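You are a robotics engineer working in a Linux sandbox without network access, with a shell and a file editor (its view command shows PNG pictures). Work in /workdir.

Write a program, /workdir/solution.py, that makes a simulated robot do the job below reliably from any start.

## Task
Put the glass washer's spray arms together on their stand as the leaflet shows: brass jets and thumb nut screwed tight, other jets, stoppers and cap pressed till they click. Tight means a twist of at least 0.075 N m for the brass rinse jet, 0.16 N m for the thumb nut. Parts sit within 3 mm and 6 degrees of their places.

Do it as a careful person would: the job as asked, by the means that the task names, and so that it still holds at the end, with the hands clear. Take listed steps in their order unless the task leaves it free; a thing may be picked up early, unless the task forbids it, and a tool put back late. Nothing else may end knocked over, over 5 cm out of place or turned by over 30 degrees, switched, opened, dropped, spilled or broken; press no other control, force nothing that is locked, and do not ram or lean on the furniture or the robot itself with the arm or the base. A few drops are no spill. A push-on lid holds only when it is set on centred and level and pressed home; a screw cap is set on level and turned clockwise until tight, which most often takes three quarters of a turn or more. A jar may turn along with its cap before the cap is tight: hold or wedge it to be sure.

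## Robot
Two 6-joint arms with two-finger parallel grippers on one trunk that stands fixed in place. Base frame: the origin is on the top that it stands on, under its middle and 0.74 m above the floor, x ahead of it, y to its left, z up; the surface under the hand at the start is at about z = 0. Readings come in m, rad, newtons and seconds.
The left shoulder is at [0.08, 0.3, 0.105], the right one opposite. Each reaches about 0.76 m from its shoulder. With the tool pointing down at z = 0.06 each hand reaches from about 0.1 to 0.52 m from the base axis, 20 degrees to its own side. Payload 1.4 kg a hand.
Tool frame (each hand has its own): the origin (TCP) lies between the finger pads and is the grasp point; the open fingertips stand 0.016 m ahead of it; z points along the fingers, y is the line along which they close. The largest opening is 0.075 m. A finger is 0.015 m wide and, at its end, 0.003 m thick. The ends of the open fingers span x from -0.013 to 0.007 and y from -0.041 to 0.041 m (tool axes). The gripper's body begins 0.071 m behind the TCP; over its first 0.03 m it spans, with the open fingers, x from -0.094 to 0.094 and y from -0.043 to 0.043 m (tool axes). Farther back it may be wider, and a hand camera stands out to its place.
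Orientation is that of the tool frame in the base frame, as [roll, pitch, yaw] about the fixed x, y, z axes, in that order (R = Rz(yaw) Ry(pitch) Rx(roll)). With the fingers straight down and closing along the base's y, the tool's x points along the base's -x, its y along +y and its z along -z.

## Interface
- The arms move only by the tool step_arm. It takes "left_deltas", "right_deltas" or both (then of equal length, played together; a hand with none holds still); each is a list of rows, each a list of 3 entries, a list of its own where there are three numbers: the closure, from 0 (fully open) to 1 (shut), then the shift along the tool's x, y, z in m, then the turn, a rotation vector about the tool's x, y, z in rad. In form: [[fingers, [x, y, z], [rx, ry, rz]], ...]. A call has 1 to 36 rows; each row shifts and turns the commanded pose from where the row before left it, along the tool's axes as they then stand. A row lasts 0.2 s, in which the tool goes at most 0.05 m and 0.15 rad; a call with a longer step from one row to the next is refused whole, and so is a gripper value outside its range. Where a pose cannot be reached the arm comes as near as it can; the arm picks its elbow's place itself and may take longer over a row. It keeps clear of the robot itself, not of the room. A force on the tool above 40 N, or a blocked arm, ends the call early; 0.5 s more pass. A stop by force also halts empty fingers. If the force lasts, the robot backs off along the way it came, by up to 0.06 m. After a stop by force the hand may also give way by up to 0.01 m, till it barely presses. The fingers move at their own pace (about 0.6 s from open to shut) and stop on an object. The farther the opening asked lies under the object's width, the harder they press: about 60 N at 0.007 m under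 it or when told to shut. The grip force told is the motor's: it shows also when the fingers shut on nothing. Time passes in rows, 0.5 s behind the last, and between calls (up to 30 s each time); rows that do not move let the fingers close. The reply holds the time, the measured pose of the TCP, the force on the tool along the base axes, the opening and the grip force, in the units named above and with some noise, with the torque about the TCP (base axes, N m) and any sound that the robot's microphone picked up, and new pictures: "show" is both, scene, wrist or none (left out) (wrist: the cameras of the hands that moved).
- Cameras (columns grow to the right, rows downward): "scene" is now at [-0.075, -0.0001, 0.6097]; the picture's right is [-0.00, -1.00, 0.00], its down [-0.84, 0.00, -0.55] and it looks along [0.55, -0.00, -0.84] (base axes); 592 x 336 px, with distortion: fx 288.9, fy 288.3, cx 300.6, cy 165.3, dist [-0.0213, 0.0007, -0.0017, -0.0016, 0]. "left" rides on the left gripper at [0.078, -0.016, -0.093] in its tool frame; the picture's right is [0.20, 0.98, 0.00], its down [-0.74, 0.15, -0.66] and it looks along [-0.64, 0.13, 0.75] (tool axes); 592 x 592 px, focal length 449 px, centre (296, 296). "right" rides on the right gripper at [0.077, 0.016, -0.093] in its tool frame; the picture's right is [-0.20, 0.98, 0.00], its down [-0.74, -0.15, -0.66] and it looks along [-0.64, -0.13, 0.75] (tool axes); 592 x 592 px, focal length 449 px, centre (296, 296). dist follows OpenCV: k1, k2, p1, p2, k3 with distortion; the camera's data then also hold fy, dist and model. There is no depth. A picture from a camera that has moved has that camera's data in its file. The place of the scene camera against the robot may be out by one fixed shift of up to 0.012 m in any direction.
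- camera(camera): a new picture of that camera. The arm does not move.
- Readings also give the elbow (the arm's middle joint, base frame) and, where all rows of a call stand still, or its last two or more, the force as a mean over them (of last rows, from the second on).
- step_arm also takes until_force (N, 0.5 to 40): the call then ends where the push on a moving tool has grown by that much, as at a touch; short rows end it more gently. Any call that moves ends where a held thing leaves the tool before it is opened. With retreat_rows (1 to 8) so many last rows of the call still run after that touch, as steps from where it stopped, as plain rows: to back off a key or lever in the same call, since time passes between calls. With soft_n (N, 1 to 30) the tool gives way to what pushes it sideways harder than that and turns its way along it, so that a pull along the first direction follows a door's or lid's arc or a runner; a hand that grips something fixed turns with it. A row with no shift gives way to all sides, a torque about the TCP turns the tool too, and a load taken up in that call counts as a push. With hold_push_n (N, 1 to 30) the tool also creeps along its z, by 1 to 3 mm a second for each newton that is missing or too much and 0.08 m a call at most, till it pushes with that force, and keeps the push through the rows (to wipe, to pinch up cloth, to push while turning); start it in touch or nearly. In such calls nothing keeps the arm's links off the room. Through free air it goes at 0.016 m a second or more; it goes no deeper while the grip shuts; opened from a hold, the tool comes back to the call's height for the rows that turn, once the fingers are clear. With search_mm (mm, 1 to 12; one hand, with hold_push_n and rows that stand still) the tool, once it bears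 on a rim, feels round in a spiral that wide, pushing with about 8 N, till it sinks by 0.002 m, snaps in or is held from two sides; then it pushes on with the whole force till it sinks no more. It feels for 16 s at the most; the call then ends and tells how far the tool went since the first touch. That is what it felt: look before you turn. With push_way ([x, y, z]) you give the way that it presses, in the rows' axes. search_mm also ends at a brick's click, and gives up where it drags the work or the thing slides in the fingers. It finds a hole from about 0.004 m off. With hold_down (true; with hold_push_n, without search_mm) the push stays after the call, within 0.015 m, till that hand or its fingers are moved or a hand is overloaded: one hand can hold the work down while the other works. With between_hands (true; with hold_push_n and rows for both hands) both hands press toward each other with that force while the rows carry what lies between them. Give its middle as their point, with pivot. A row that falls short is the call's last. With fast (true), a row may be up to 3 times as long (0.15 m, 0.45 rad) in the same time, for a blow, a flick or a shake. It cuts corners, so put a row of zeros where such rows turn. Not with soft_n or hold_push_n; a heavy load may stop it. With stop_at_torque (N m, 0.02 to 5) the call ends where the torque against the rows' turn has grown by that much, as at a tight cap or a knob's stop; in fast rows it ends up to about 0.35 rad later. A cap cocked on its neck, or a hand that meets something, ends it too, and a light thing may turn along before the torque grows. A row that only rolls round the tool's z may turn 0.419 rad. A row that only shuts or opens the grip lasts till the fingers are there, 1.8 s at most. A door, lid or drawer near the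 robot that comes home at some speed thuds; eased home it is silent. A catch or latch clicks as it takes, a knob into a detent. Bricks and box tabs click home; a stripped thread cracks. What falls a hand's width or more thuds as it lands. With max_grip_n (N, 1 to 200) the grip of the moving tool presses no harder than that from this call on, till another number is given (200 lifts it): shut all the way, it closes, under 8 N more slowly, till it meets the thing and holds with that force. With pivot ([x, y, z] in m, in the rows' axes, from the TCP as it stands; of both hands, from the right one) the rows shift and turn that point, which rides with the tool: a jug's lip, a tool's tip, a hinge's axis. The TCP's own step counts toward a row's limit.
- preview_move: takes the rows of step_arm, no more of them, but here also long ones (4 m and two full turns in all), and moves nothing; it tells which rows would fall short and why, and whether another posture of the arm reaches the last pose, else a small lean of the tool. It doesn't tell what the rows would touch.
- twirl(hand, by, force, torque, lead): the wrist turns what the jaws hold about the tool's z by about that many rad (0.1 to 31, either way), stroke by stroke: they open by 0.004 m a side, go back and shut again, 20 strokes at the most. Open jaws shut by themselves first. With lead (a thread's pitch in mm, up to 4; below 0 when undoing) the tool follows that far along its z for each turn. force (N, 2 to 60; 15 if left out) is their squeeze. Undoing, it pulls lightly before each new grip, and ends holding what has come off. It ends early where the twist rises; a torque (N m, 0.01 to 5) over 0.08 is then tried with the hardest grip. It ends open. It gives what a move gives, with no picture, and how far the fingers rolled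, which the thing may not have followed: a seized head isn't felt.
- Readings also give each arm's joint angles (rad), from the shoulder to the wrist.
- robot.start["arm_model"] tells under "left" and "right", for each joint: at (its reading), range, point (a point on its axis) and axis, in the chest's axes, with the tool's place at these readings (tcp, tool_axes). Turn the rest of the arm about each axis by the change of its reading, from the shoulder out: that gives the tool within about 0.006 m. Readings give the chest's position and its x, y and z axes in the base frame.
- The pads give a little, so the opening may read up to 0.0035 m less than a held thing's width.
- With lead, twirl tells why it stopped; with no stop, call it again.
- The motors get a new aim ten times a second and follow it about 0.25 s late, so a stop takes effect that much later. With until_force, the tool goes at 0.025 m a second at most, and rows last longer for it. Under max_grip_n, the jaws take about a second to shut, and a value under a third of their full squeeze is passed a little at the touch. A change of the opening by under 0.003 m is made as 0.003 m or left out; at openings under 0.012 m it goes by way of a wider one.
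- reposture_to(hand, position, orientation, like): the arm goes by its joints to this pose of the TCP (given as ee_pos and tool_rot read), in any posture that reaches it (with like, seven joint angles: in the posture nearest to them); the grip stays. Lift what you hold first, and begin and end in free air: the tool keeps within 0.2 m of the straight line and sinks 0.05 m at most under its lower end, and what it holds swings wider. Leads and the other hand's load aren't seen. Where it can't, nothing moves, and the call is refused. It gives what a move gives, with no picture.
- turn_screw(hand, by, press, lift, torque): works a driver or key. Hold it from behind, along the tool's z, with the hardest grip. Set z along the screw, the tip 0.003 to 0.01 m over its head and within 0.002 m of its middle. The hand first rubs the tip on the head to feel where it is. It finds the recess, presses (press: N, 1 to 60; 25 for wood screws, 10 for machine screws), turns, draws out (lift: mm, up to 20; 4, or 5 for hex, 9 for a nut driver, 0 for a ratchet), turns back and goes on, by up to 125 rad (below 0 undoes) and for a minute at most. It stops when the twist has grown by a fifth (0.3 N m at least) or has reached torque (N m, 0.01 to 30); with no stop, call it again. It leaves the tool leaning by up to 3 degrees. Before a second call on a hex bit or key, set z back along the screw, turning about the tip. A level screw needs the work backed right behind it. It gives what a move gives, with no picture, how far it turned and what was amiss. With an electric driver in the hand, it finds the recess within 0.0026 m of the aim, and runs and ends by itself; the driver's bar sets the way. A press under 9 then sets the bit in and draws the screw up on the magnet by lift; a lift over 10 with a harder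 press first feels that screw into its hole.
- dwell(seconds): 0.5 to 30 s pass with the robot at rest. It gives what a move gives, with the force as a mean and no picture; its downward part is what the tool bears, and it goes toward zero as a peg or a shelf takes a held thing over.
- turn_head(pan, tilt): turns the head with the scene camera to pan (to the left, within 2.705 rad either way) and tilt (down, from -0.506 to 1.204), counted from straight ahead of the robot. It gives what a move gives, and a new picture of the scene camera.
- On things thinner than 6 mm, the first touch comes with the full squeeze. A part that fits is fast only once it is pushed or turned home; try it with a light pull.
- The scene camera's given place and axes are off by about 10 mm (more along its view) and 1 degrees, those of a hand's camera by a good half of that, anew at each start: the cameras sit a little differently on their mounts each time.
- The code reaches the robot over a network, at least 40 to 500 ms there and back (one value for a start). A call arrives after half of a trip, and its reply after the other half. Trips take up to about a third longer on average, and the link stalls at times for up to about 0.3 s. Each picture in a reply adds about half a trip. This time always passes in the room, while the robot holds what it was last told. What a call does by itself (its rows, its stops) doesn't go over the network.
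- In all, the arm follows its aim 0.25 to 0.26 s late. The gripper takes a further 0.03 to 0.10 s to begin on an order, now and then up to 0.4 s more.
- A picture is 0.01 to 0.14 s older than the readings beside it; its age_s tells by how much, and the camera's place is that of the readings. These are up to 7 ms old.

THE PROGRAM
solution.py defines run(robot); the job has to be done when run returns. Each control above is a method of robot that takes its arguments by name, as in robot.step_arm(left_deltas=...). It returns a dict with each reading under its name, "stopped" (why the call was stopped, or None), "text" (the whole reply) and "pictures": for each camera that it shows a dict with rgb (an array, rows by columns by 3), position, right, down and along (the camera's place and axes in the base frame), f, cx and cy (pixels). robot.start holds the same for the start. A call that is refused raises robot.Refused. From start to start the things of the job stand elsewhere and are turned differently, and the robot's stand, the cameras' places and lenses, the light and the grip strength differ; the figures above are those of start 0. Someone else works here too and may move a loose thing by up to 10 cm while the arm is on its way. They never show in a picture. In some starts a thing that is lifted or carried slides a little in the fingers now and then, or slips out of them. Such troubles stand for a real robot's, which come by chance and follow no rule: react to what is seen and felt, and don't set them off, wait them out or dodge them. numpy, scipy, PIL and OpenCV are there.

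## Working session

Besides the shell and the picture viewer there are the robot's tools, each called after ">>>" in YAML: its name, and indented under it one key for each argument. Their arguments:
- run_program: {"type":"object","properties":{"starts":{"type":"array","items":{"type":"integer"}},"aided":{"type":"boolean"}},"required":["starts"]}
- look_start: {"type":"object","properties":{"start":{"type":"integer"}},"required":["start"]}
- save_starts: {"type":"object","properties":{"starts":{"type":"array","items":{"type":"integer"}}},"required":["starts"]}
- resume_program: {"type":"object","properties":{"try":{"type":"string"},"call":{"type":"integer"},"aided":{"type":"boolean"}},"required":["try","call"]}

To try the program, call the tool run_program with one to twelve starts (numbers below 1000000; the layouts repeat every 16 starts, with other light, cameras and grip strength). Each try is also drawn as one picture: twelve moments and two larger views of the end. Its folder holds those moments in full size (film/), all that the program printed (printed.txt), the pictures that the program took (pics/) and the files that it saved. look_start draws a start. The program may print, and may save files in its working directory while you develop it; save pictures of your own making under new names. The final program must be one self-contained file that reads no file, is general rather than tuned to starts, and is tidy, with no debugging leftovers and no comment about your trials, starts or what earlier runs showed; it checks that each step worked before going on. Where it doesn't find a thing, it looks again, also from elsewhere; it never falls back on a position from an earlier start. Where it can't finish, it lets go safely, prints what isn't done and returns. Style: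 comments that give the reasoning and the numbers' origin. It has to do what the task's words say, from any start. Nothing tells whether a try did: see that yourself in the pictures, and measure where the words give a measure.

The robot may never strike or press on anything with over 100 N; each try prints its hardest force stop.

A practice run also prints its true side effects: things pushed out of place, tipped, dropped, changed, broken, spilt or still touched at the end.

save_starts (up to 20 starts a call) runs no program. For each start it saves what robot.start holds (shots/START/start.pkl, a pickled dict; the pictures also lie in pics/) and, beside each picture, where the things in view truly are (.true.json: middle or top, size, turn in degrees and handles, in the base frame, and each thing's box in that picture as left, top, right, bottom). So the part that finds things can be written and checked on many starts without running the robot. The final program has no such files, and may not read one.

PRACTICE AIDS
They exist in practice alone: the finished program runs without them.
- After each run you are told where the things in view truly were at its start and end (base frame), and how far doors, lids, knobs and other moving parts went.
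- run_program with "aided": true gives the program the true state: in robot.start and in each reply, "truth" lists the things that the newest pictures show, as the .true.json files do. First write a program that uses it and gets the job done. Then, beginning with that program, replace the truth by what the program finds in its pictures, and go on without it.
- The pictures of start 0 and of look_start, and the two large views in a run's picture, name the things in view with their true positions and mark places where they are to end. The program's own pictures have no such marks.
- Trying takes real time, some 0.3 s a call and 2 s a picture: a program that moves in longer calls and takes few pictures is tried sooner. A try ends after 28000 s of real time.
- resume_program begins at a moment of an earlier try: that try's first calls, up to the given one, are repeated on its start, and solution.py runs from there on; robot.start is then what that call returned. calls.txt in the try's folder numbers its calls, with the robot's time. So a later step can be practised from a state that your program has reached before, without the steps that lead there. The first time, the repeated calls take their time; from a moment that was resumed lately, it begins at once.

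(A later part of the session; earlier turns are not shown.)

```bash
cd /workdir; cat src/60_world.py
```

```text
# ---------------------------------------------------------------- what is where

LOCAL_DOUBT = spread(.6, .15)  # of a hand's pose, what a calibration of the links leaves unexplained
FIT_DOUBT = spread(.25, .1)  # of a fitted pose, from the errors of the shapes themselves
ON_TABLE = spread((15, 15, .2), (.05, .05, 4))
ZONES = {STAND: ((.18, .46), (-.28, .1), (0, 180)),  # the x, y and turn in which each large thing is sought
         ARM_BOARD: ((.24, .42), (.12, .38), (-15, 16)), JET_BOARD: ((.24, .42), (-.53, -.28), (-15, 16)),
         TUB: ((.2, .4), (.42, .66), (-6, 7)), LEAFLET: ((.44, .6), (-.22, .12), (-9, 10))}
INVENTORY = {RING: 3, WASH_ARM: 1, SLEEVE: 1, RINSE_ARM: 1, BLUE_JET: 4, ORANGE_JET: 2, STOPPER: 2, BRASS_JET: 4,
             NUT: 1, CAP: 1}


class Head:
    """The scene camera, as an owner of errors like an arm."""

    def __init__(self, picture):
        self.camera = camera_pose(picture)

    def correct(self, change):
        self.camera = nudge(self.camera, change)

    def rates(self):
        return np.eye(6)


class World:
    """One Kalman filter over the errors of the cameras' poses and the poses of all things.

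    Whatever a picture shows thus both locates that thing and calibrates the arm that took the picture.
    """

    def __init__(self, arms):
        self.arms, self.cover, self.slots, self.built = arms, np.zeros((0, 0)), {}, []
        for arm in arms:
            arm.uncalibrate()
            self.enter(arm, arm.doubt())

    @property
    def things(self):
        return [owner for owner in self.slots if isinstance(owner, Thing)]

    def loose(self, kind=None):
        return [thing for thing in self.things
                if isinstance(thing.kind, Part) and kind in (None, thing.kind) and thing not in self.built]

    def enter(self, owner, doubt):
        self.slots[owner] = np.arange(len(doubt)) + len(self.cover)
        self.cover = block_diag(self.cover, doubt)
        return owner

    def attach(self, thing, host, doubt):
        """Enters a thing that sits on another, and so shares what isn't known about that one's pose."""
        self.enter(thing, doubt)
        share = np.eye(len(self.cover))
        share[np.ix_(self.slots[thing], self.slots[host])] = lever(thing.pose[:3, 3] - host.pose[:3, 3])
        self.cover = share @ self.cover @ share.T
        thing.host = host
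        self.built.append(thing)
        return thing

    def load_of(self, thing):
        """A thing and all that sits on it."""
        things = [thing]
        for other in self.built:
            things += [other] * (other.host in things)
        return things

    def loosen(self, thing, doubt):
        """Allows for a move of a thing, together with all that sits on it."""
        share = np.zeros((len(self.cover), 6))
        for other in self.load_of(thing):
            share[self.slots[other]] = lever(other.pose[:3, 3] - thing.pose[:3, 3])
        self.cover += share @ doubt @ share.T

    def forget(self, thing):
        gone, self.built = self.slots.pop(thing), [other for other in self.built if other is not thing]
        self.cover = np.delete(np.delete(self.cover, gone, 0), gone, 1)
        self.slots = {owner: slot - 6 * (slot[0] > gone[0]) for owner, slot in self.slots.items()}

    def sight(self, view, thing):
        """How the thing's pose as the camera sees it depends on the filter's state."""
        H = np.zeros((6, len(self.cover)))
        H[:, self.slots[view.owner]] = -lever(thing.pose[:3, 3] - view.eye) @ view.owner.rates()
        if thing in self.slots:
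            H[:, self.slots[thing]] = np.eye(6)
        return H

    def in_front(self, view, point, radius, but=None):
        """The things that may hide something of a ball."""
        way = point - view.eye
        return [thing for thing in self.things if thing is not but and not norm(
            np.cross(thing.middle - view.eye, unit(way))) > thing.kind.radius + radius]

    def observe(self, view, thing, least=.3):
        """Fits a known thing and, if that share of its edges is there, learns from it. Returns the fit."""
        H = self.sight(view, thing)
        doubt, gap = H @ self.cover @ H.T + FIT_DOUBT, 3 + 2 * thing.kind.long
        others = self.in_front(view, thing.middle, thing.kind.radius, thing)
        fit = view.find(thing.kind, thing.pose, doubt, gap, others)
        if fit.score < .55 and thing not in self.built:  # perhaps it was nudged, or placed wrongly from a poor view
            nudged = spread((4, 4, 3), 2) if isinstance(thing.kind, Part) else spread((4, 4, .2), (.05, .05, 1))
            wider = view.find(thing.kind, thing.pose, doubt + nudged, gap, others)
            if wider.score > max(fit.score + .12, least + .1) and wider.all_round > .3:
                self.loosen(thing, nudged)
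                fit, doubt = wider, doubt + nudged
        if fit.score > least:
            gain = self.cover @ H.T @ inv(np.eye(6) + fit.info @ doubt)
            change = gain @ (fit.info @ offset(fit.pose, thing.pose) + fit.pull)
            self.cover -= gain @ fit.info @ H @ self.cover
            self.cover = (self.cover + self.cover.T) / 2
            for owner, slot in self.slots.items():
                owner.correct(change[slot])
            view.pose = view.owner.camera
        return fit

    def head_view(self, picture):
        view = View(picture)
        view.owner, view.pose, view.fits = self.head, self.head.camera, {}
        return view

    @staticmethod
    def sweep(view, body):
        """Tries a large thing all over its end of the table, in a picture of the scene camera."""
        xs, ys, yaws = ZONES[body]
        places = np.array(list(itertools.product(np.arange(*xs, 6 * MM), np.arange(*ys, 6 * MM), [0])))
        found = []
        for R in rot(np.outer(np.arange(*yaws, 3) * DEG, UP)):
            points, ways = view.edges(body, frame(R, places.mean(0)), 4, ())
            points, ways = points[::1 + len(points) // 90], ways[::1 + len(points) // 90]
            merit = view.match(points, ways, frame(R, places), 1) / len(points)
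            found.append((merit.max(), frame(R, places[merit.argmax()])))
        fits = [view.fit(body, M, spread((5, 5, 8), (.7, .7, 2)), gap=3)
                for _, M in sorted(found, key=lambda pair: -pair[0])[:5]]
        return max(fits, key=lambda fit: fit.score)

    def locate_furniture(self, picture):
        self.head = self.enter(Head(picture), spread(10, 1))
        view, things = self.head_view(picture), []
        for body in ZONES:
            things.append(self.enter(Thing(body, level(self.sweep(view, body).pose)), ON_TABLE))
            self.observe(view, things[-1], .2)
        self.stand, *self.boards, self.tub, self.leaflet = things

    def follow_stand(self, picture):
        """Whether the scene camera shows the stand in another place than was thought; it is then entered there."""
        view, stand = self.head_view(picture), self.stand
        here, best = view.fit(STAND, stand.pose, spread((2, 2, 2), .5), gap=3), self.sweep(view, STAND)
        pose = level(best.pose)
        if pose[:3, 0] @ stand.pose[:3, 0] < 0:  # it looks the same from both sides
            pose = pose @ frame(rot(np.pi * UP))
        moved = best.score > here.score + .05 and (np.abs(offset(pose, stand.pose)) > [.006] * 3 + [.04] * 3).any()
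        if moved:
            change = pose @ inv(stand.pose)
            for thing in self.load_of(stand):
                thing.pose = change @ thing.pose
            self.loosen(stand, ON_TABLE)
        return moved

    def floor(self, points, margin=0):
        """The height of the table, a board or the stand's foot under these points."""
        plates = [(board, BOARD_HALF) for board in self.boards] + [(self.stand, half) for half in FOOT_HALVES]
        on = [(np.abs(apply(inv(thing.pose), points)[..., :2]) < half + margin).all(-1) for thing, half in plates]
        return np.any(on, 0) * BOARD_TOP

    def obstacles(self, around, but=(), detail=.05):
        """Points on all that a hand working about these places could meet; they lie closer near the first."""
        around = np.reshape(around, (-1, 3))
        things = [thing for thing in self.things if thing not in (*but, *self.boards)] + self.fixtures() + ROBOT
        points = []
        for thing in things:
            few = apply(thing.pose, thing.kind.few_dots)
            points.append(few)
            if norm(few - around[0], axis=1).min() < detail:
                points.append(thing.dots[norm(thing.dots - around[0], axis=1) < detail])
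        points = np.vstack(points)
        return points[(points[:, 2] > 3 * MM) & (cKDTree(around).query(points)[0] < .25)]

    def fixtures(self):
        return [Thing(body, board.pose) for body, board in zip((ARM_FIXTURES, JET_FIXTURES), self.boards)]

    def take_in(self, arm, picture):
        """Learns from a picture of this hand's camera about every known thing in it."""
        # What the calibration leaves unexplained changes smoothly with the posture.
        kept = min(.97, np.exp(-norm(arm.q - arm.looked_from) / .6))
        local, arm.looked_from = self.slots[arm][48:], arm.q
        self.cover[local] *= kept
        self.cover[:, local] *= kept
        self.cover[np.ix_(local, local)] += (1 - kept ** 2) * LOCAL_DOUBT
        arm.correct(np.r_[np.zeros(48), (kept - 1) * arm.error[48:]])
        view = View(picture)
        view.owner, view.pose, view.fits = arm, arm.camera, {}
        hand = arm.fingers() + [Thing(RAIL, arm.pose)]
        if arm.held:
            self.check_hold(view, arm)
            hand.append(Thing(arm.held.kind, arm.pose @ arm.held.pose))
        view.free[view.silhouette(hand, 4)] = 0
        view.fields.clear()
        shown = {thing: view.shows(apply(thing.pose, thing.kind.dots[::7])).mean()
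                 for thing in self.things if thing not in (self.tub, self.leaflet)}
        for thing in sorted(shown, key=lambda thing: -shown[thing] * view.scale(thing.middle) * thing.kind.radius):
            if shown[thing] > .1 and view.scale(thing.middle) > (600 if thing.kind.long else 1300):
                view.fits[thing] = self.observe(view, thing, .4 if thing.kind.long else .5)
        return view

    def check_hold(self, view, arm):
        """Measures how the held part sits between the pads, where it may have slid or tipped since the last look."""
        held, turn = arm.held, np.kron(np.eye(2), arm.pose[:3, :3])
        fits, others = [], [*arm.fingers(), self.stand, *self.built]
        for slide in spread((.3, .05, .3), (.2, 1, .2)), spread((3, .2, 3), (1, 8, 1)):
            doubt = turn @ (held.doubt + slide) @ turn.T
            fit = view.find(held.kind, arm.pose @ held.pose, doubt, 3 + 2 * held.kind.long, others)
            fits.append((fit.score - .06 * len(fits), fit, doubt))
        held.score, fit, doubt = max(fits, key=lambda entry: entry[0])
        if held.score > .3:
            held.pose, held.doubt = inv(arm.pose) @ fit.pose, turn.T @ inv(inv(doubt) + fit.info / 4) @ turn

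    def seeds(self, view, least):
        """Places within the arms' reach where something at least that round shows, the roundest first."""
        step, blur, finest = (1, 0, 0) if view.owner is self.head else (3, 2, 1150)
        uv = np.mgrid[:view.free.shape[1]:step, :view.free.shape[0]:step].T.astype(float)
        points = view.ground(uv, .015)
        scale = view.scale(points)
        reach = np.min([norm(points - arm.chain.points[0], axis=2) for arm in self.arms], 0)
        searched = (view.free > 0) & ~view.silhouette([self.tub, self.leaflet])
        searched = searched[::step, ::step] & (scale > finest) & (reach < .62) & (reach > .08)
        angles, merit = np.arange(14) * 2 * np.pi / 14, np.zeros(scale.shape, np.float32)
        for radius in 7.5 * MM, 10.5 * MM, 15.5 * MM:
            circle = uv[searched, None] + radius * scale[searched, None, None] * heading(angles)[:, :2]
            found = sample(view.field(blur), circle).reshape(len(circle), 28) @ heading(2 * angles)[:, :2].ravel() / 14
            merit[searched] = np.maximum(merit[searched], found)
        peaks = (merit > least) & (merit == cv2.dilate(merit, np.ones((7, 7))))
        # A part lies on the bare table or a board; round patches of cloths and of the room have none about them.
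        colours = view.colours[::step, ::step]
        bare = (norm(colours[..., :2], axis=2) < .12) & (colours[..., 2] > -.8) | (self.floor(view.ground(uv, 0)) > 0)
        circle = uv[peaks, None] + .022 * scale[peaks, None, None] * heading(angles)[:, :2]
        free = sample(view.free, circle)
        peaks[peaks] = (sample(bare.astype(np.float32), circle / step) * free).sum(1) > .45 * free.sum(1)
        return points[peaks][np.argsort(-merit[peaks])]

    def explains(self, view, point):
        """Whether a known thing is what shows at this point."""
        beyond, on_foot = view.ground(view.project(point), np.array([[-.01], [.011]]))
        return any(norm(np.cross(thing.middle - point, unit(point - view.eye))) < .012
                   or thing.hides(on_foot if thing is self.stand else beyond, view.eye)[0]
                   for thing in self.in_front(view, point, .01) if thing not in self.boards)

    def locate_arm(self, view, kind, hubs):
        """Tries a spray arm in all directions about each of these places."""
        turns, doubt = rot(np.outer(np.arange(0, 180, 2) * DEG, UP)), spread((4, 4, 8), (3, 3, 2))
        points, ways = kind.outline(.5 * UP, 6 * MM)
        poses = np.array([frame(turns, view.ground(view.project(hub), height + .02) - .02 * UP)
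                          for hub in hubs for height in (.006, .017)]).reshape(-1, 4, 4)  # lying, or in its cradles
        fits = [view.fit(kind, M, doubt, reaches=(3, 2, 2), gap=2)
                for M in poses[np.argsort(-view.match(points, ways, poses, 0))[:8]]]
        best = max(fits, key=lambda fit: fit.score, default=Fit(None))
        if best.score > .35:
            thing = self.enter(Thing(kind, best.pose), doubt)
            thing.score = self.observe(view, thing).score

    def glance(self, picture):
        """Enters what the scene camera shows. A small part is six pixels wide there: a guess, to be checked."""
        view = self.head_view(picture)
        for thing in [self.stand, *self.boards]:
            self.observe(view, thing)
        seeds = self.seeds(view, .66)
        for kind in WASH_ARM, RINSE_ARM:
            known = [thing for thing in self.things if thing.kind is kind]
            if not known or known[0] not in self.built and self.observe(view, known[0]).score < .35:
                for thing in known:
                    self.forget(thing)
                self.locate_arm(view, kind, [point for point in seeds if not self.explains(view, point)])
        fixtures = cKDTree(np.vstack([thing.dots for thing in self.fixtures()]))
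        for point in seeds:
            uv = view.project(point)
            *hue, shade = np.median(sample(view.colours, uv + heading(np.arange(8.))[:, :2] * view.scale(point) * 5 * MM), 0)
            kind = min((BLUE_JET, ORANGE_JET, CAP, BRASS_JET, STOPPER), key=lambda kind: norm(hue - .7 * kind.hue))
            on_blue = self.floor(point) and point[1] > self.stand.pose[1, 3]  # dark and blue shows through holes there
            if on_blue and kind in (BLUE_JET, STOPPER) or kind is STOPPER and shade > -.8:
                if fixtures.query(point)[0] < .008:
                    continue
                kind = max((RING, NUT, SLEEVE), key=lambda kind: next(self.rough_fits(kind, view, uv))[0])
            if not self.explains(view, point):
                middle = view.ground(uv, self.floor(point) + .7 * kind.height) - .7 * kind.height * UP
                self.enter(Thing(kind, frame(p=middle)), spread((5, 5, 1), (2, 2, 20)))

    def rests(self, kind, view, uv):
        """The poses in which a part that shows about at this pixel may rest, each with its doubt."""
        flat, leaning = spread((3, 3, .3), (.5, .5, 12)), spread((3, 3, 2), (8, 8, 12))
        round_about = rot(np.outer(np.arange(12) * 30 * DEG, UP))
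        spins = rot(np.outer([0, 20, 40] if kind is BRASS_JET else [0], DEG * UP))
        ways = [(R, flat) for R in spins]
        if kind not in (RING, SLEEVE, NUT):
            ways += [(R @ rot(np.pi * EY), flat) for R in spins]
        ways += [(R @ rot(np.pi / 2 * EY) @ rot(30 * DEG * UP), spread((3, 3, .5), (2, 2, 12)))
                 for R in round_about[:6 if kind in (RING, SLEEVE, NUT) else 12]]
        ways += [(R @ rot(22 * DEG * EY), leaning) for R in round_about[::2]]
        for floor in {float(self.floor(view.ground(uv, .015), margin)) for margin in (-.016, .016)}:
            for R, doubt in ways:
                height = floor - ((kind.dots - kind.middle) @ R[2]).min()
                yield frame(R, view.ground(uv, height) - R @ kind.middle), doubt

    def rough_fits(self, kind, view, uv):
        """(merit, pose, doubt) for each way in which this kind could lie at the pixel."""
        shifts = np.array(list(itertools.product(np.arange(-6, 7, 2), np.arange(-6, 7, 2), [0], [0], [0], [0]))) * MM
        for M, doubt in self.rests(kind, view, uv):
            points, ways = view.edges(kind, M, 5, ())
            merit = view.match(points, ways, nudge(M, shifts), 1) / (len(points) + 5)
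            yield merit.max(), nudge(M, shifts[merit.argmax()]), doubt

    def identify(self, view, point, but=None):
        """The small part that best explains what shows about there, and the doubt of its resting pose."""
        uv, scale = view.project(point), view.scale(point)
        hue = np.median(sample(view.colours, uv + np.mgrid[-2:3, -2:3].T * 2.5 * MM * scale), (0, 1))[:2]
        H = self.sight(view, Thing(None, frame(p=point)))
        unsure = H @ self.cover @ H.T * np.outer(*[[0, 0, 1, 1, 1, 0]] * 2) + FIT_DOUBT
        rough = [(*entry, kind) for kind in INVENTORY if not kind.long and norm(hue - kind.hue) < kind.hue_range + .17
                 for entry in self.rough_fits(kind, view, uv)]
        best = Thing(None, None), None
        for merit, M, doubt, kind in sorted(rough, key=lambda entry: -entry[0])[:7]:
            if merit > .25:
                fit = view.find(kind, M, doubt + unsure, 3, self.in_front(view, point, kind.radius, but))
                thing = Thing(kind, fit.pose)
                thing.score, thing.scale = self.merit(view, thing, fit), scale
                if thing.score > max(best[0].score, .3):
                    thing.pose = nudge(M, offset(fit.pose, M) * (np.diag(doubt) > [0, 0, 1e-6, .002, .002, 0]))
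                    best = thing, doubt
        return best

    @staticmethod
    def merit(view, thing, fit):
        """How well a fitted part explains the picture: its edges are there, no others, and the colour is right."""
        dots = thing.dots
        dots = dots[view.shows(dots) & ~thing.hides(dots + unit(view.eye - dots) * MM, view.eye)]
        if len(dots) < 10 or fit.score < .3:
            return 0
        inner = np.argsort(norm(view.project(dots) - view.project(thing.middle), axis=1))[:len(dots) * 2 // 3]
        *hue, shade = np.median(sample(view.colours, view.project(dots[inner])), 0)
        if norm(hue - thing.kind.hue) > thing.kind.hue_range or not thing.kind.shade[0] < shade < thing.kind.shade[1]:
            return 0
        return (fit.score + 2 * fit.all_round) / 3 - .5 * view.strays(thing)

    def adopt(self, view, thing, doubt):
        """Enters a newly found part, unless a better one already fills its room; those that are worse go."""
        inside = thing.middle + (thing.dots - thing.middle) * .7
        rivals = [other for other in self.loose() if cKDTree(inside).query(
            other.middle + (other.dots - other.middle) * .7)[0].min() < 2.5 * MM]
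        if all(other.score + other.kind.radius < thing.score + thing.kind.radius for other in rivals):
            for other in rivals:
                self.forget(other)
            view.fits[thing] = self.observe(view, self.enter(thing, doubt))

    def recheck(self, view, thing, merit):
        """Tries all other ways that a known part could lie, and drops it if it isn't there."""
        new, doubt = self.identify(view, thing.middle, thing)
        if new.score > merit + .04 or merit < .25:
            self.forget(thing)
            if new.kind:
                self.adopt(view, new, doubt)
        else:
            thing.score, thing.scale = merit, view.scale(thing.middle)

    def search(self, view, near, within):
        """Brings the list of small loose parts about a place up to date with this picture."""
        for thing in self.loose():
            if not thing.kind.long and norm(thing.middle - near) < within and thing in view.fits and thing in self.slots and self.in_view(view, thing) > .8:
                merit = self.merit(view, thing, view.fits[thing])
                if merit < .25 or merit < .7 and view.scale(thing.middle) > 1.2 * thing.scale:
                    self.recheck(view, thing, merit)
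                elif merit > thing.score:
                    thing.score, thing.scale = merit, view.scale(thing.middle)
        for point in self.seeds(view, .34)[:25]:
            if norm(point - near) < within and not self.explains(view, point):
                thing, doubt = self.identify(view, point)
                if thing.score > .42:
                    self.adopt(view, thing, doubt)

    def in_view(self, view, thing):
        """The share of a thing that neither the hand nor other things hide."""
        dots = thing.dots[::5]
        seen = view.shows(dots)
        for other in self.in_front(view, thing.middle, thing.kind.radius, thing):
            if other not in self.boards:
                seen &= ~other.hides(dots, view.eye)
        return seen.mean()
```

```bash
cd /workdir; cat dev/tail.py dev/exp.py build.sh; cat dev/h1.py; ls; ls tries* 2>/dev/null | head -40; ls *.pkl
```

```text
# ---- development only
import pickle,io,time,os,sys,traceback
np.set_printoptions(suppress=True,linewidth=200,precision=2)
G=globals()
class Pk(pickle.Pickler):
    def persistent_id(s,o):
        if isinstance(o,Rec): return 'robot'
        if isinstance(o,(type,Body)):
            for n,x in G.items():
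                if x is o and (isinstance(o,Body) or o.__module__==Body.__module__): return n
class Un(pickle.Unpickler):
    def persistent_load(s,n): return REC if n=='robot' else G[n]
class Rec:
    def __init__(s,robot): s.robot,s.start,s.Refused,s.n,s.log,s.t=robot,robot.start,robot.Refused,0,[],0
    def __getattr__(s,n):
        def f(**k):
            r=getattr(s.robot,n)(**k);s.n+=1;s.t=r.get('time',s.t);s.log.append((n,k,r))
            if r.get('stopped'): say('STOPPED',n,r['stopped'])
            for key in r:
                if 'heard' in key or 'out of reach' in key: say('  >>',key,r[key])
            return r
        return f
def say(*a): print('[%d %.0fs c%.0f]'%(REC.n,REC.t,time.process_time()),*a,file=LOG,flush=True)
def save(job,name):
    with open('ck_%d_%s.pkl'%(REC.n,name.replace(' ','_')),'wb') as f: Pk(f).dump((job,REC.n,REC.start))
def load(path):
    job,REC.n,REC.start=Un(open(path,'rb')).load();return job
def overlay(v,things,k=1,gap=5):
    im=cv2.resize((255*(v.rgb[:,:,::-1]/255.)**.75).astype(np.uint8),None,fx=k,fy=k,interpolation=cv2.INTER_CUBIC)
    for t,col,oth in things:
        for p in v.draw(*v.edges(t.kind,t.pose,gap,oth),t.pose)[1]: cv2.circle(im,tuple((((p+.5)*k-.5)*8).astype(int)),7,col,-1,cv2.LINE_AA,3)
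    return np.ascontiguousarray(im[::-1,::-1])
def nm(t): return getattr(t.kind,'name',None) or [n for n,x in G.items() if x is t.kind][0]
def desc(t): return '%s(%d,%d,%d t%d s%.2f)'%(nm(t),*t.middle*1000,np.degrees(np.arccos(np.clip(t.pose[2,2],-1,1))),t.score)
SC=np.array([1000]*3+[57.3]*3)
_look=Hands.look
def look(self,arm,*a,**k):
    p0=arm.pose_at(arm.angles);a0=arm.angles;before=set(self.world.things);v=_look(self,arm,*a,**k);w=self.world
    o='look %s d=%s'%(arm.hand[0],(offset(arm.pose_at(a0),p0)*SC).round(1))+' '+' '.join('%s:%.2f/%.2f'%(nm(t)[:5],f.score,f.all_round) for t,f in v.fits.items() if f.score and t.kind.radius>.05)
    if arm.held: h=arm.held;o+=' HELD %.2f p%s ax%s'%(h.score,(h.pose[:3,3]*1000).round(1),(h.pose[:3,2]).round(3))
    o+=''.join(' +'+desc(t) for t in w.things if t not in before)+''.join(' -'+desc(t) for t in before if t not in w.slots)
    say(o);free=v.free;v.free=np.ones_like(free)
    L=[(t,(0,255,0) if isinstance(t.kind,Part) else (0,0,255),w.in_front(v,t.middle,t.kind.radius,t)+arm.fingers()) for t in v.fits if t in w.slots]
    if arm.held: L.append((Thing(arm.held.kind,arm.pose@arm.held.pose),(0,255,255),arm.fingers()))
    im=overlay(v,L,1.5);v.free=free;cv2.putText(im,str(REC.n),(5,25),0,.9,(0,255,255),2);cv2.imwrite('v%03d.jpg'%REC.n,im);return v
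Hands.look=look
_follow=Arm.follow;MOVES=[]
def follow(self,path,pace=.015,free=True,**k):
    q=self.timed(path,pace,k.get('fast',False));b=self.bias;r=_follow(self,path,pace,free,**k)
    if free and not r: MOVES.append((REC.n,self.hand,q,self.angles,b))
    return r
Arm.follow=follow
def run(robot):
    global REC,LOG
    REC=Rec(robot);LOG=open('log.txt','w')
    try: experiment(REC)
    except Exception: traceback.print_exc(file=LOG);traceback.print_exc(limit=-2)
    finally:
        say('end');pickle.dump(MOVES,open('moves.pkl','wb'));pickle.dump((REC.start,REC.log),open('log.pkl','wb'))
def experiment(robot):
    arm=Arm(robot,'right');c=arm.chain
    high=arm.angles-[0,.3,0,0,0,0]
    arm.follow(np.vstack([np.linspace(arm.angles,high,8),np.linspace(high,[0,0,1.2,1.3,np.pi/2,0],30)]),.04)
    def rep(n): say(n,'q',arm.q.round(3).tolist(),'e',((arm.command-arm.q)*1000).round(0))
    rep('start')
    r=arm.reply
    for like in True,False:
        r=arm.reply
        try:
            r=robot.reposture_to(hand='right',position=r['right_ee_pos'],orientation=r['right_tool_rot'],**({'like':r['right_joint angles']} if like else {}));q0=arm.q;arm.read(r);arm.command=q0;rep('repost')
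        except Exception as e: say('refused',e)
        g=arm.angles+[.1,.1,0,-.1,0,.1];arm.follow([g]);rep('after');say('miss',((g-arm.angles)*1000).round(0))
    out=[]
    base=c.points[0]*[1,1,0]
    for z in .02,.07,.13:
      for tilt in -25,0,25:
        for roll in 0,-50,50,-95,95:
            az=-.3
            R=rot(tilt*DEG*np.cross(heading(az),UP))@attitude(az+roll*DEG,0)
            rs=np.r_[.30,.27,.24,np.arange(.22,.05,-.006)]
            P=frame(R,base+rs[:,None]*heading(az)+z*UP);q=c.joints(P);ok=np.cumprod(c.slack(q)>.01)>0;P=P[ok]
            if not len(P): continue
            P=np.concatenate([[c.tool(arm.command)],P]);S=inv(P[:-1])@P[1:]
            r=robot.preview_move(right_deltas=[[.6,s[:3,3].tolist(),turn_of(s[:3,:3]).tolist()] for s in S])
            out.append((z,tilt,roll,rs[ok],P[1:],r['text']))
    pickle.dump(out,open('probe.pkl','wb'));say(list(r.keys()))
#!/bin/sh
# ./build.sh: lib.py only; ./build.sh dev: solution.py = sections + dev/tail.py + dev/exp.py; ./build.sh final: sections only
cd /workdir; cat src/*.py > dev/lib.py
[ "$1" = final ] && cp dev/lib.py solution.py
[ "$1" = dev ] && cat dev/lib.py dev/tail.py dev/exp.py > solution.py
python3 -m py_compile dev/lib.py solution.py
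import sys,pickle,os;os.makedirs('/workdir/tmp/fk',exist_ok=True);os.chdir('/workdir/tmp/fk')
exec(compile(open('/workdir/dev/lib.py').read()+open('/workdir/dev/tail.py').read(),'lib','exec'))
class St: 
    start=None;Refused=Exception
REC=Rec(St);LOG=sys.stdout
def replay(job,L,f):
    for i,(n,kw,r) in enumerate(L):
        if n=='step_arm':
            for a in job.arms:
                if a.hand+'_deltas' in kw: a.read(r)
        elif n=='camera':
            a=[a for a in job.arms if a.hand==kw['camera']][0];p=r['pictures'][a.hand];a.q=a.chain.joints(camera_pose(p)@inv(a.told_mount));f(i,a,p)
__pycache__
build.sh
dev
pics
runs
shots
solution.py
src
start0
tmpls: cannot access '*.pkl': No such file or directory
```

```bash
cd /workdir; cat src/10_geometry.py | sed -n 1,248p
```

```text
"""Puts the glass washer's spray arms together on their stand."""
import contextlib
import functools
import itertools

import cv2
import numpy as np
from numpy.linalg import inv, norm
from scipy.linalg import block_diag
from scipy.spatial import ConvexHull, cKDTree
from scipy.spatial.transform import Rotation

cv2.setNumThreads(1)
MM, DEG = 1e-3, np.pi / 180
EX, EY, UP = np.eye(3)


# ---------------------------------------------------------------- poses and shapes

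def rot(vector):
    """Rotation matrix of a rotation vector, or of many."""
    vector = np.asarray(vector, float)
    return Rotation.from_rotvec(vector.reshape(-1, 3)).as_matrix().reshape(vector.shape + (3,))


def turn_of(R):
    """Rotation vector of a rotation matrix, or of many."""
    return Rotation.from_matrix(R.reshape(-1, 3, 3)).as_rotvec().reshape(R.shape[:-1])


def frame(R=np.eye(3), p=(0, 0, 0)):
    M = np.zeros(np.broadcast_shapes(np.shape(R)[:-2], np.shape(p)[:-1]) + (4, 4))
    M[..., :3, :3], M[..., :3, 3], M[..., 3, 3] = R, p, 1
    return M


def apply(M, points):
    return points @ np.swapaxes(M[..., :3, :3], -1, -2) + (M[..., None, :3, 3] if M.ndim > 2 else M[:3, 3])


def nudge(M, step):
    """The pose shifted by step[:3] and turned about its own origin by step[3:], in the outer axes."""
    step = np.asarray(step, float)
    return frame(rot(step[..., 3:]) @ M[..., :3, :3], M[..., :3, 3] + step[..., :3])


def offset(A, B):
    """The step for which nudge(B, step) is A."""
    turn = turn_of(A[..., :3, :3] @ np.swapaxes(B[..., :3, :3], -1, -2))
    return np.concatenate([A[..., :3, 3] - B[..., :3, 3], turn], -1)


def raised(M, height):
    return frame(M[..., :3, :3], M[..., :3, 3] + np.multiply.outer(height, UP))


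def level(M):
    """The pose set flat on the table."""
    return frame(rot(np.arctan2(M[1, 0], M[0, 0]) * UP), M[:3, 3] * [1, 1, 0])


def unit(v):
    return v / np.maximum(norm(v, axis=-1, keepdims=True), 1e-12)


def heading(angle):
    return np.stack([np.cos(angle), np.sin(angle), np.zeros_like(angle)], -1)


def lever(arm):
    """Turns a small shift and turn about one point into those about a point `arm` away from it."""
    L = np.eye(6)
    L[:3, 3:] = np.cross(arm, np.eye(3))
    return L


def spread(shift, turn):
    """Covariance of a pose from standard deviations in mm and degrees (one number or three each)."""
    return np.diag(np.r_[np.broadcast_to(shift, 3) * MM, np.broadcast_to(turn, 3) * DEG] ** 2)


def along(starts, spans, step):
    """Points every `step` along straight pieces, and the direction at each."""
    counts = np.maximum(1, np.round(norm(spans, axis=1) / step)).astype(int)
    piece = np.repeat(np.arange(len(counts)), counts)
    share = (np.arange(len(piece)) - (np.cumsum(counts) - counts)[piece] + .5) / counts[piece]
    return starts[piece] + share[:, None] * spans[piece], unit(spans)[piece]


class Lathe:
    """A turned shape: its closed (radius, height) profile in mm, going out, up and in again.

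    The circles at the corners listed in `smooth` show in a picture only as part of the silhouette.
    """

    def __init__(self, profile, at=(0, 0, 0), smooth=()):
        self.profile, self.at, self.smooth = np.array(profile, float) * MM, np.array(at, float) * MM, smooth
        self.spans = np.roll(self.profile, -1, 0) - self.profile
        self.normals = unit(self.spans[:, ::-1] * [1, -1])
        self.off_axis = 2 * self.profile[:, 0] + self.spans[:, 0] > 0
        ring = heading(np.arange(12) * 30 * DEG)
        self.corners = np.vstack([r * ring + z * UP for r, z in self.profile]) + self.at

    def edges(self, eye, step):
        eye = eye - self.at
        points, ways = [], []
        for i, (r, z) in enumerate(self.profile):
            if r > 0:
                out = heading(np.linspace(0, 2 * np.pi, max(10, int(2 * np.pi * r / step)), endpoint=False))
                a, b = (nr * (out @ eye - r) + nz * (eye[2] - z) > 0 for nr, nz in self.normals[[i - 1, i]])
                out = out[a ^ b if i in self.smooth else a | b]
                points.append(r * out + z * UP)
                ways.append(out[:, [1, 0, 2]] * [-1, 1, 0])
            nr, nz = self.normals[i]
            grazing = (r - nz / nr * (eye[2] - z)) / max(np.hypot(*eye[:2]), 1e-9) if nr > .05 else 1
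            if abs(grazing) < 1:
                p, d = along(self.profile[[i]], self.spans[[i]], step)
                for out in heading(np.arctan2(eye[1], eye[0]) + np.arccos(grazing) * np.array([1, -1])):
                    points.append(p @ [out, UP])
                    ways.append(d @ [out, UP])
        return np.vstack(points) + self.at, np.vstack(ways)

    def hides(self, points, rays):
        """Whether each ray meets one of the cones that make up the surface."""
        o, v = (points - self.at).T[:, :, None], rays.T[:, :, None]
        (r, z), (dr, dz) = self.profile[self.off_axis].T, self.spans[self.off_axis].T
        dz = np.where(np.abs(dz) < 1e-6, 1e-6, dz)
        r0, rv = r + dr / dz * (o[2] - z), dr / dz * v[2]
        a, b = v[0] ** 2 + v[1] ** 2 - rv ** 2, o[0] * v[0] + o[1] * v[1] - r0 * rv
        disc = b * b - a * (o[0] ** 2 + o[1] ** 2 - r0 ** 2)
        t = (np.sqrt(np.maximum(disc, 0)) * [[[1]], [[-1]]] - b) / a
        share = (o[2] + t * v[2] - z) / dz
        return ((disc > 0) & (t > .6 * MM) & (share >= 0) & (share <= 1)).any((0, 2))

    def dots(self, step):
        return np.vstack([r * heading(np.linspace(0, 2 * np.pi, int(7 * r / step) + 2)[1:]) + z * UP
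                          for r, z in along(self.profile, self.spans, step / 2)[0]]) + self.at


class Block:
    """The convex hull of corners given in mm. Of a plain one only the silhouette shows."""

    def __init__(self, corners, plain=False):
        hull = ConvexHull(np.array(corners, float) * MM)
        planes, self.corners = hull.equations, hull.points[hull.vertices]
        ribs = np.array([(*np.delete(face, k), i, j) for i, face in enumerate(hull.simplices)
                         for k, j in enumerate(hull.neighbors[i]) if j > i and planes[i, :3] @ planes[j, :3] < .9999])
        self.starts = hull.points[ribs[:, 0]]
        self.spans = hull.points[ribs[:, 1]] - self.starts
        self.sides = planes[ribs[:, 2:]]
        self.smooth = plain | (self.sides[:, :, :3].prod(1).sum(1) > .8)
        self.planes, self.faces = np.unique(planes.round(6), axis=0), hull.points[hull.simplices]

    def edges(self, eye, step):
        a, b = (self.sides @ np.r_[eye, 1] > 0).T
        shown = np.where(self.smooth, a ^ b, a | b)
        return along(self.starts[shown], self.spans[shown], step)

    def hides(self, points, rays):
        rate = rays @ self.planes[:, :3].T + 1e-12
        t = -(points @ self.planes[:, :3].T + self.planes[:, 3] + .1 * MM) / rate
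        return np.where(rate > 0, t, np.inf).min(1) > np.maximum(np.where(rate < 0, t, -np.inf).max(1), 0)

    def dots(self, step):
        a, b, c = self.faces.transpose(1, 0, 2)
        faces = np.repeat(self.faces, (norm(np.cross(b - a, c - a), axis=1) / step ** 2 / 3).astype(int), 0)
        inner = np.einsum('nk,nki->ni', np.random.default_rng(0).dirichlet([1, 1, 1], len(faces)), faces)
        return np.vstack([self.corners, along(self.starts, self.spans, step)[0], inner])


class Wire:
    """A line through points given in mm."""

    def __init__(self, corners):
        self.corners = np.array(corners, float) * MM

    def edges(self, eye, step):
        return along(self.corners[:-1], np.diff(self.corners, axis=0), step)

    def hides(self, points, rays):
        return np.zeros(len(points), bool)

    def dots(self, step):
        return self.edges(None, step)[0]


def box(xs, ys, zs, plain=False):
    return Block(list(itertools.product(xs, ys, zs)), plain)


def tube(radius, low, high, bore=0, at=(0, 0, 0)):
    return Lathe([(bore, low), (radius, low), (radius, high), (bore, high)], at)


class Body:
    """Several shapes as one. `dots` are points about `step` apart on its surface, `few_dots` some of them."""

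    ribs = 0  # by how much the true outline waves about that of the shapes

    def __init__(self, shapes, step=3.5 * MM):
        self.shapes, self.corners = shapes, np.vstack([shape.corners for shape in shapes])
        self.middles = np.array([shape.corners.mean(0) for shape in shapes])
        self.radii = np.array([norm(shape.corners - m, axis=1).max() for shape, m in zip(shapes, self.middles)])
        self.middle = (self.corners.min(0) + self.corners.max(0)) / 2
        self.radius = norm(self.corners - self.middle, axis=1).max()
        self.long = bool(self.radius > .05)
        dots = np.vstack([shape.dots(step) for shape in shapes])
        self.dots, self.few_dots = (dots[np.unique((dots / cell).round(), axis=0, return_index=True)[1]]
                                    for cell in (step, 9 * MM))

    def hides(self, points, eye):
        rays, hidden = unit(eye - points), np.zeros(len(points), bool)
        apart = self.middles[:, None] - points
        near = (apart ** 2).sum(2) - np.maximum((apart * rays).sum(2), 0) ** 2 < self.radii[:, None] ** 2
        for shape, some in zip(self.shapes, near):
            if some.any():
                hidden[some] |= shape.hides(points[some], rays[some])
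        return hidden

    def outline(self, eye, step):
        """Points on the edges that can be seen from `eye`, and the edge's direction at each."""
        points, ways = map(np.vstack, zip(*(shape.edges(eye, step) for shape in self.shapes)))
        seen = ~self.hides(points, eye)
        return points[seen], ways[seen]


class Thing:
    """A body at a pose. `score` is how well it fitted in the closest picture so far, at `scale` pixels a metre."""

    def __init__(self, kind, pose):
        self.kind, self.pose, self.score, self.scale = kind, pose, 0, 0

    @property
    def middle(self):
        return apply(self.pose, self.kind.middle)

    @property
    def dots(self):
        return apply(self.pose, self.kind.dots)

    def correct(self, change):
        self.pose = nudge(self.pose, change)

    def hides(self, points, eye):
        back = inv(self.pose)
        return self.kind.hides(apply(back, points), apply(back, eye))
```

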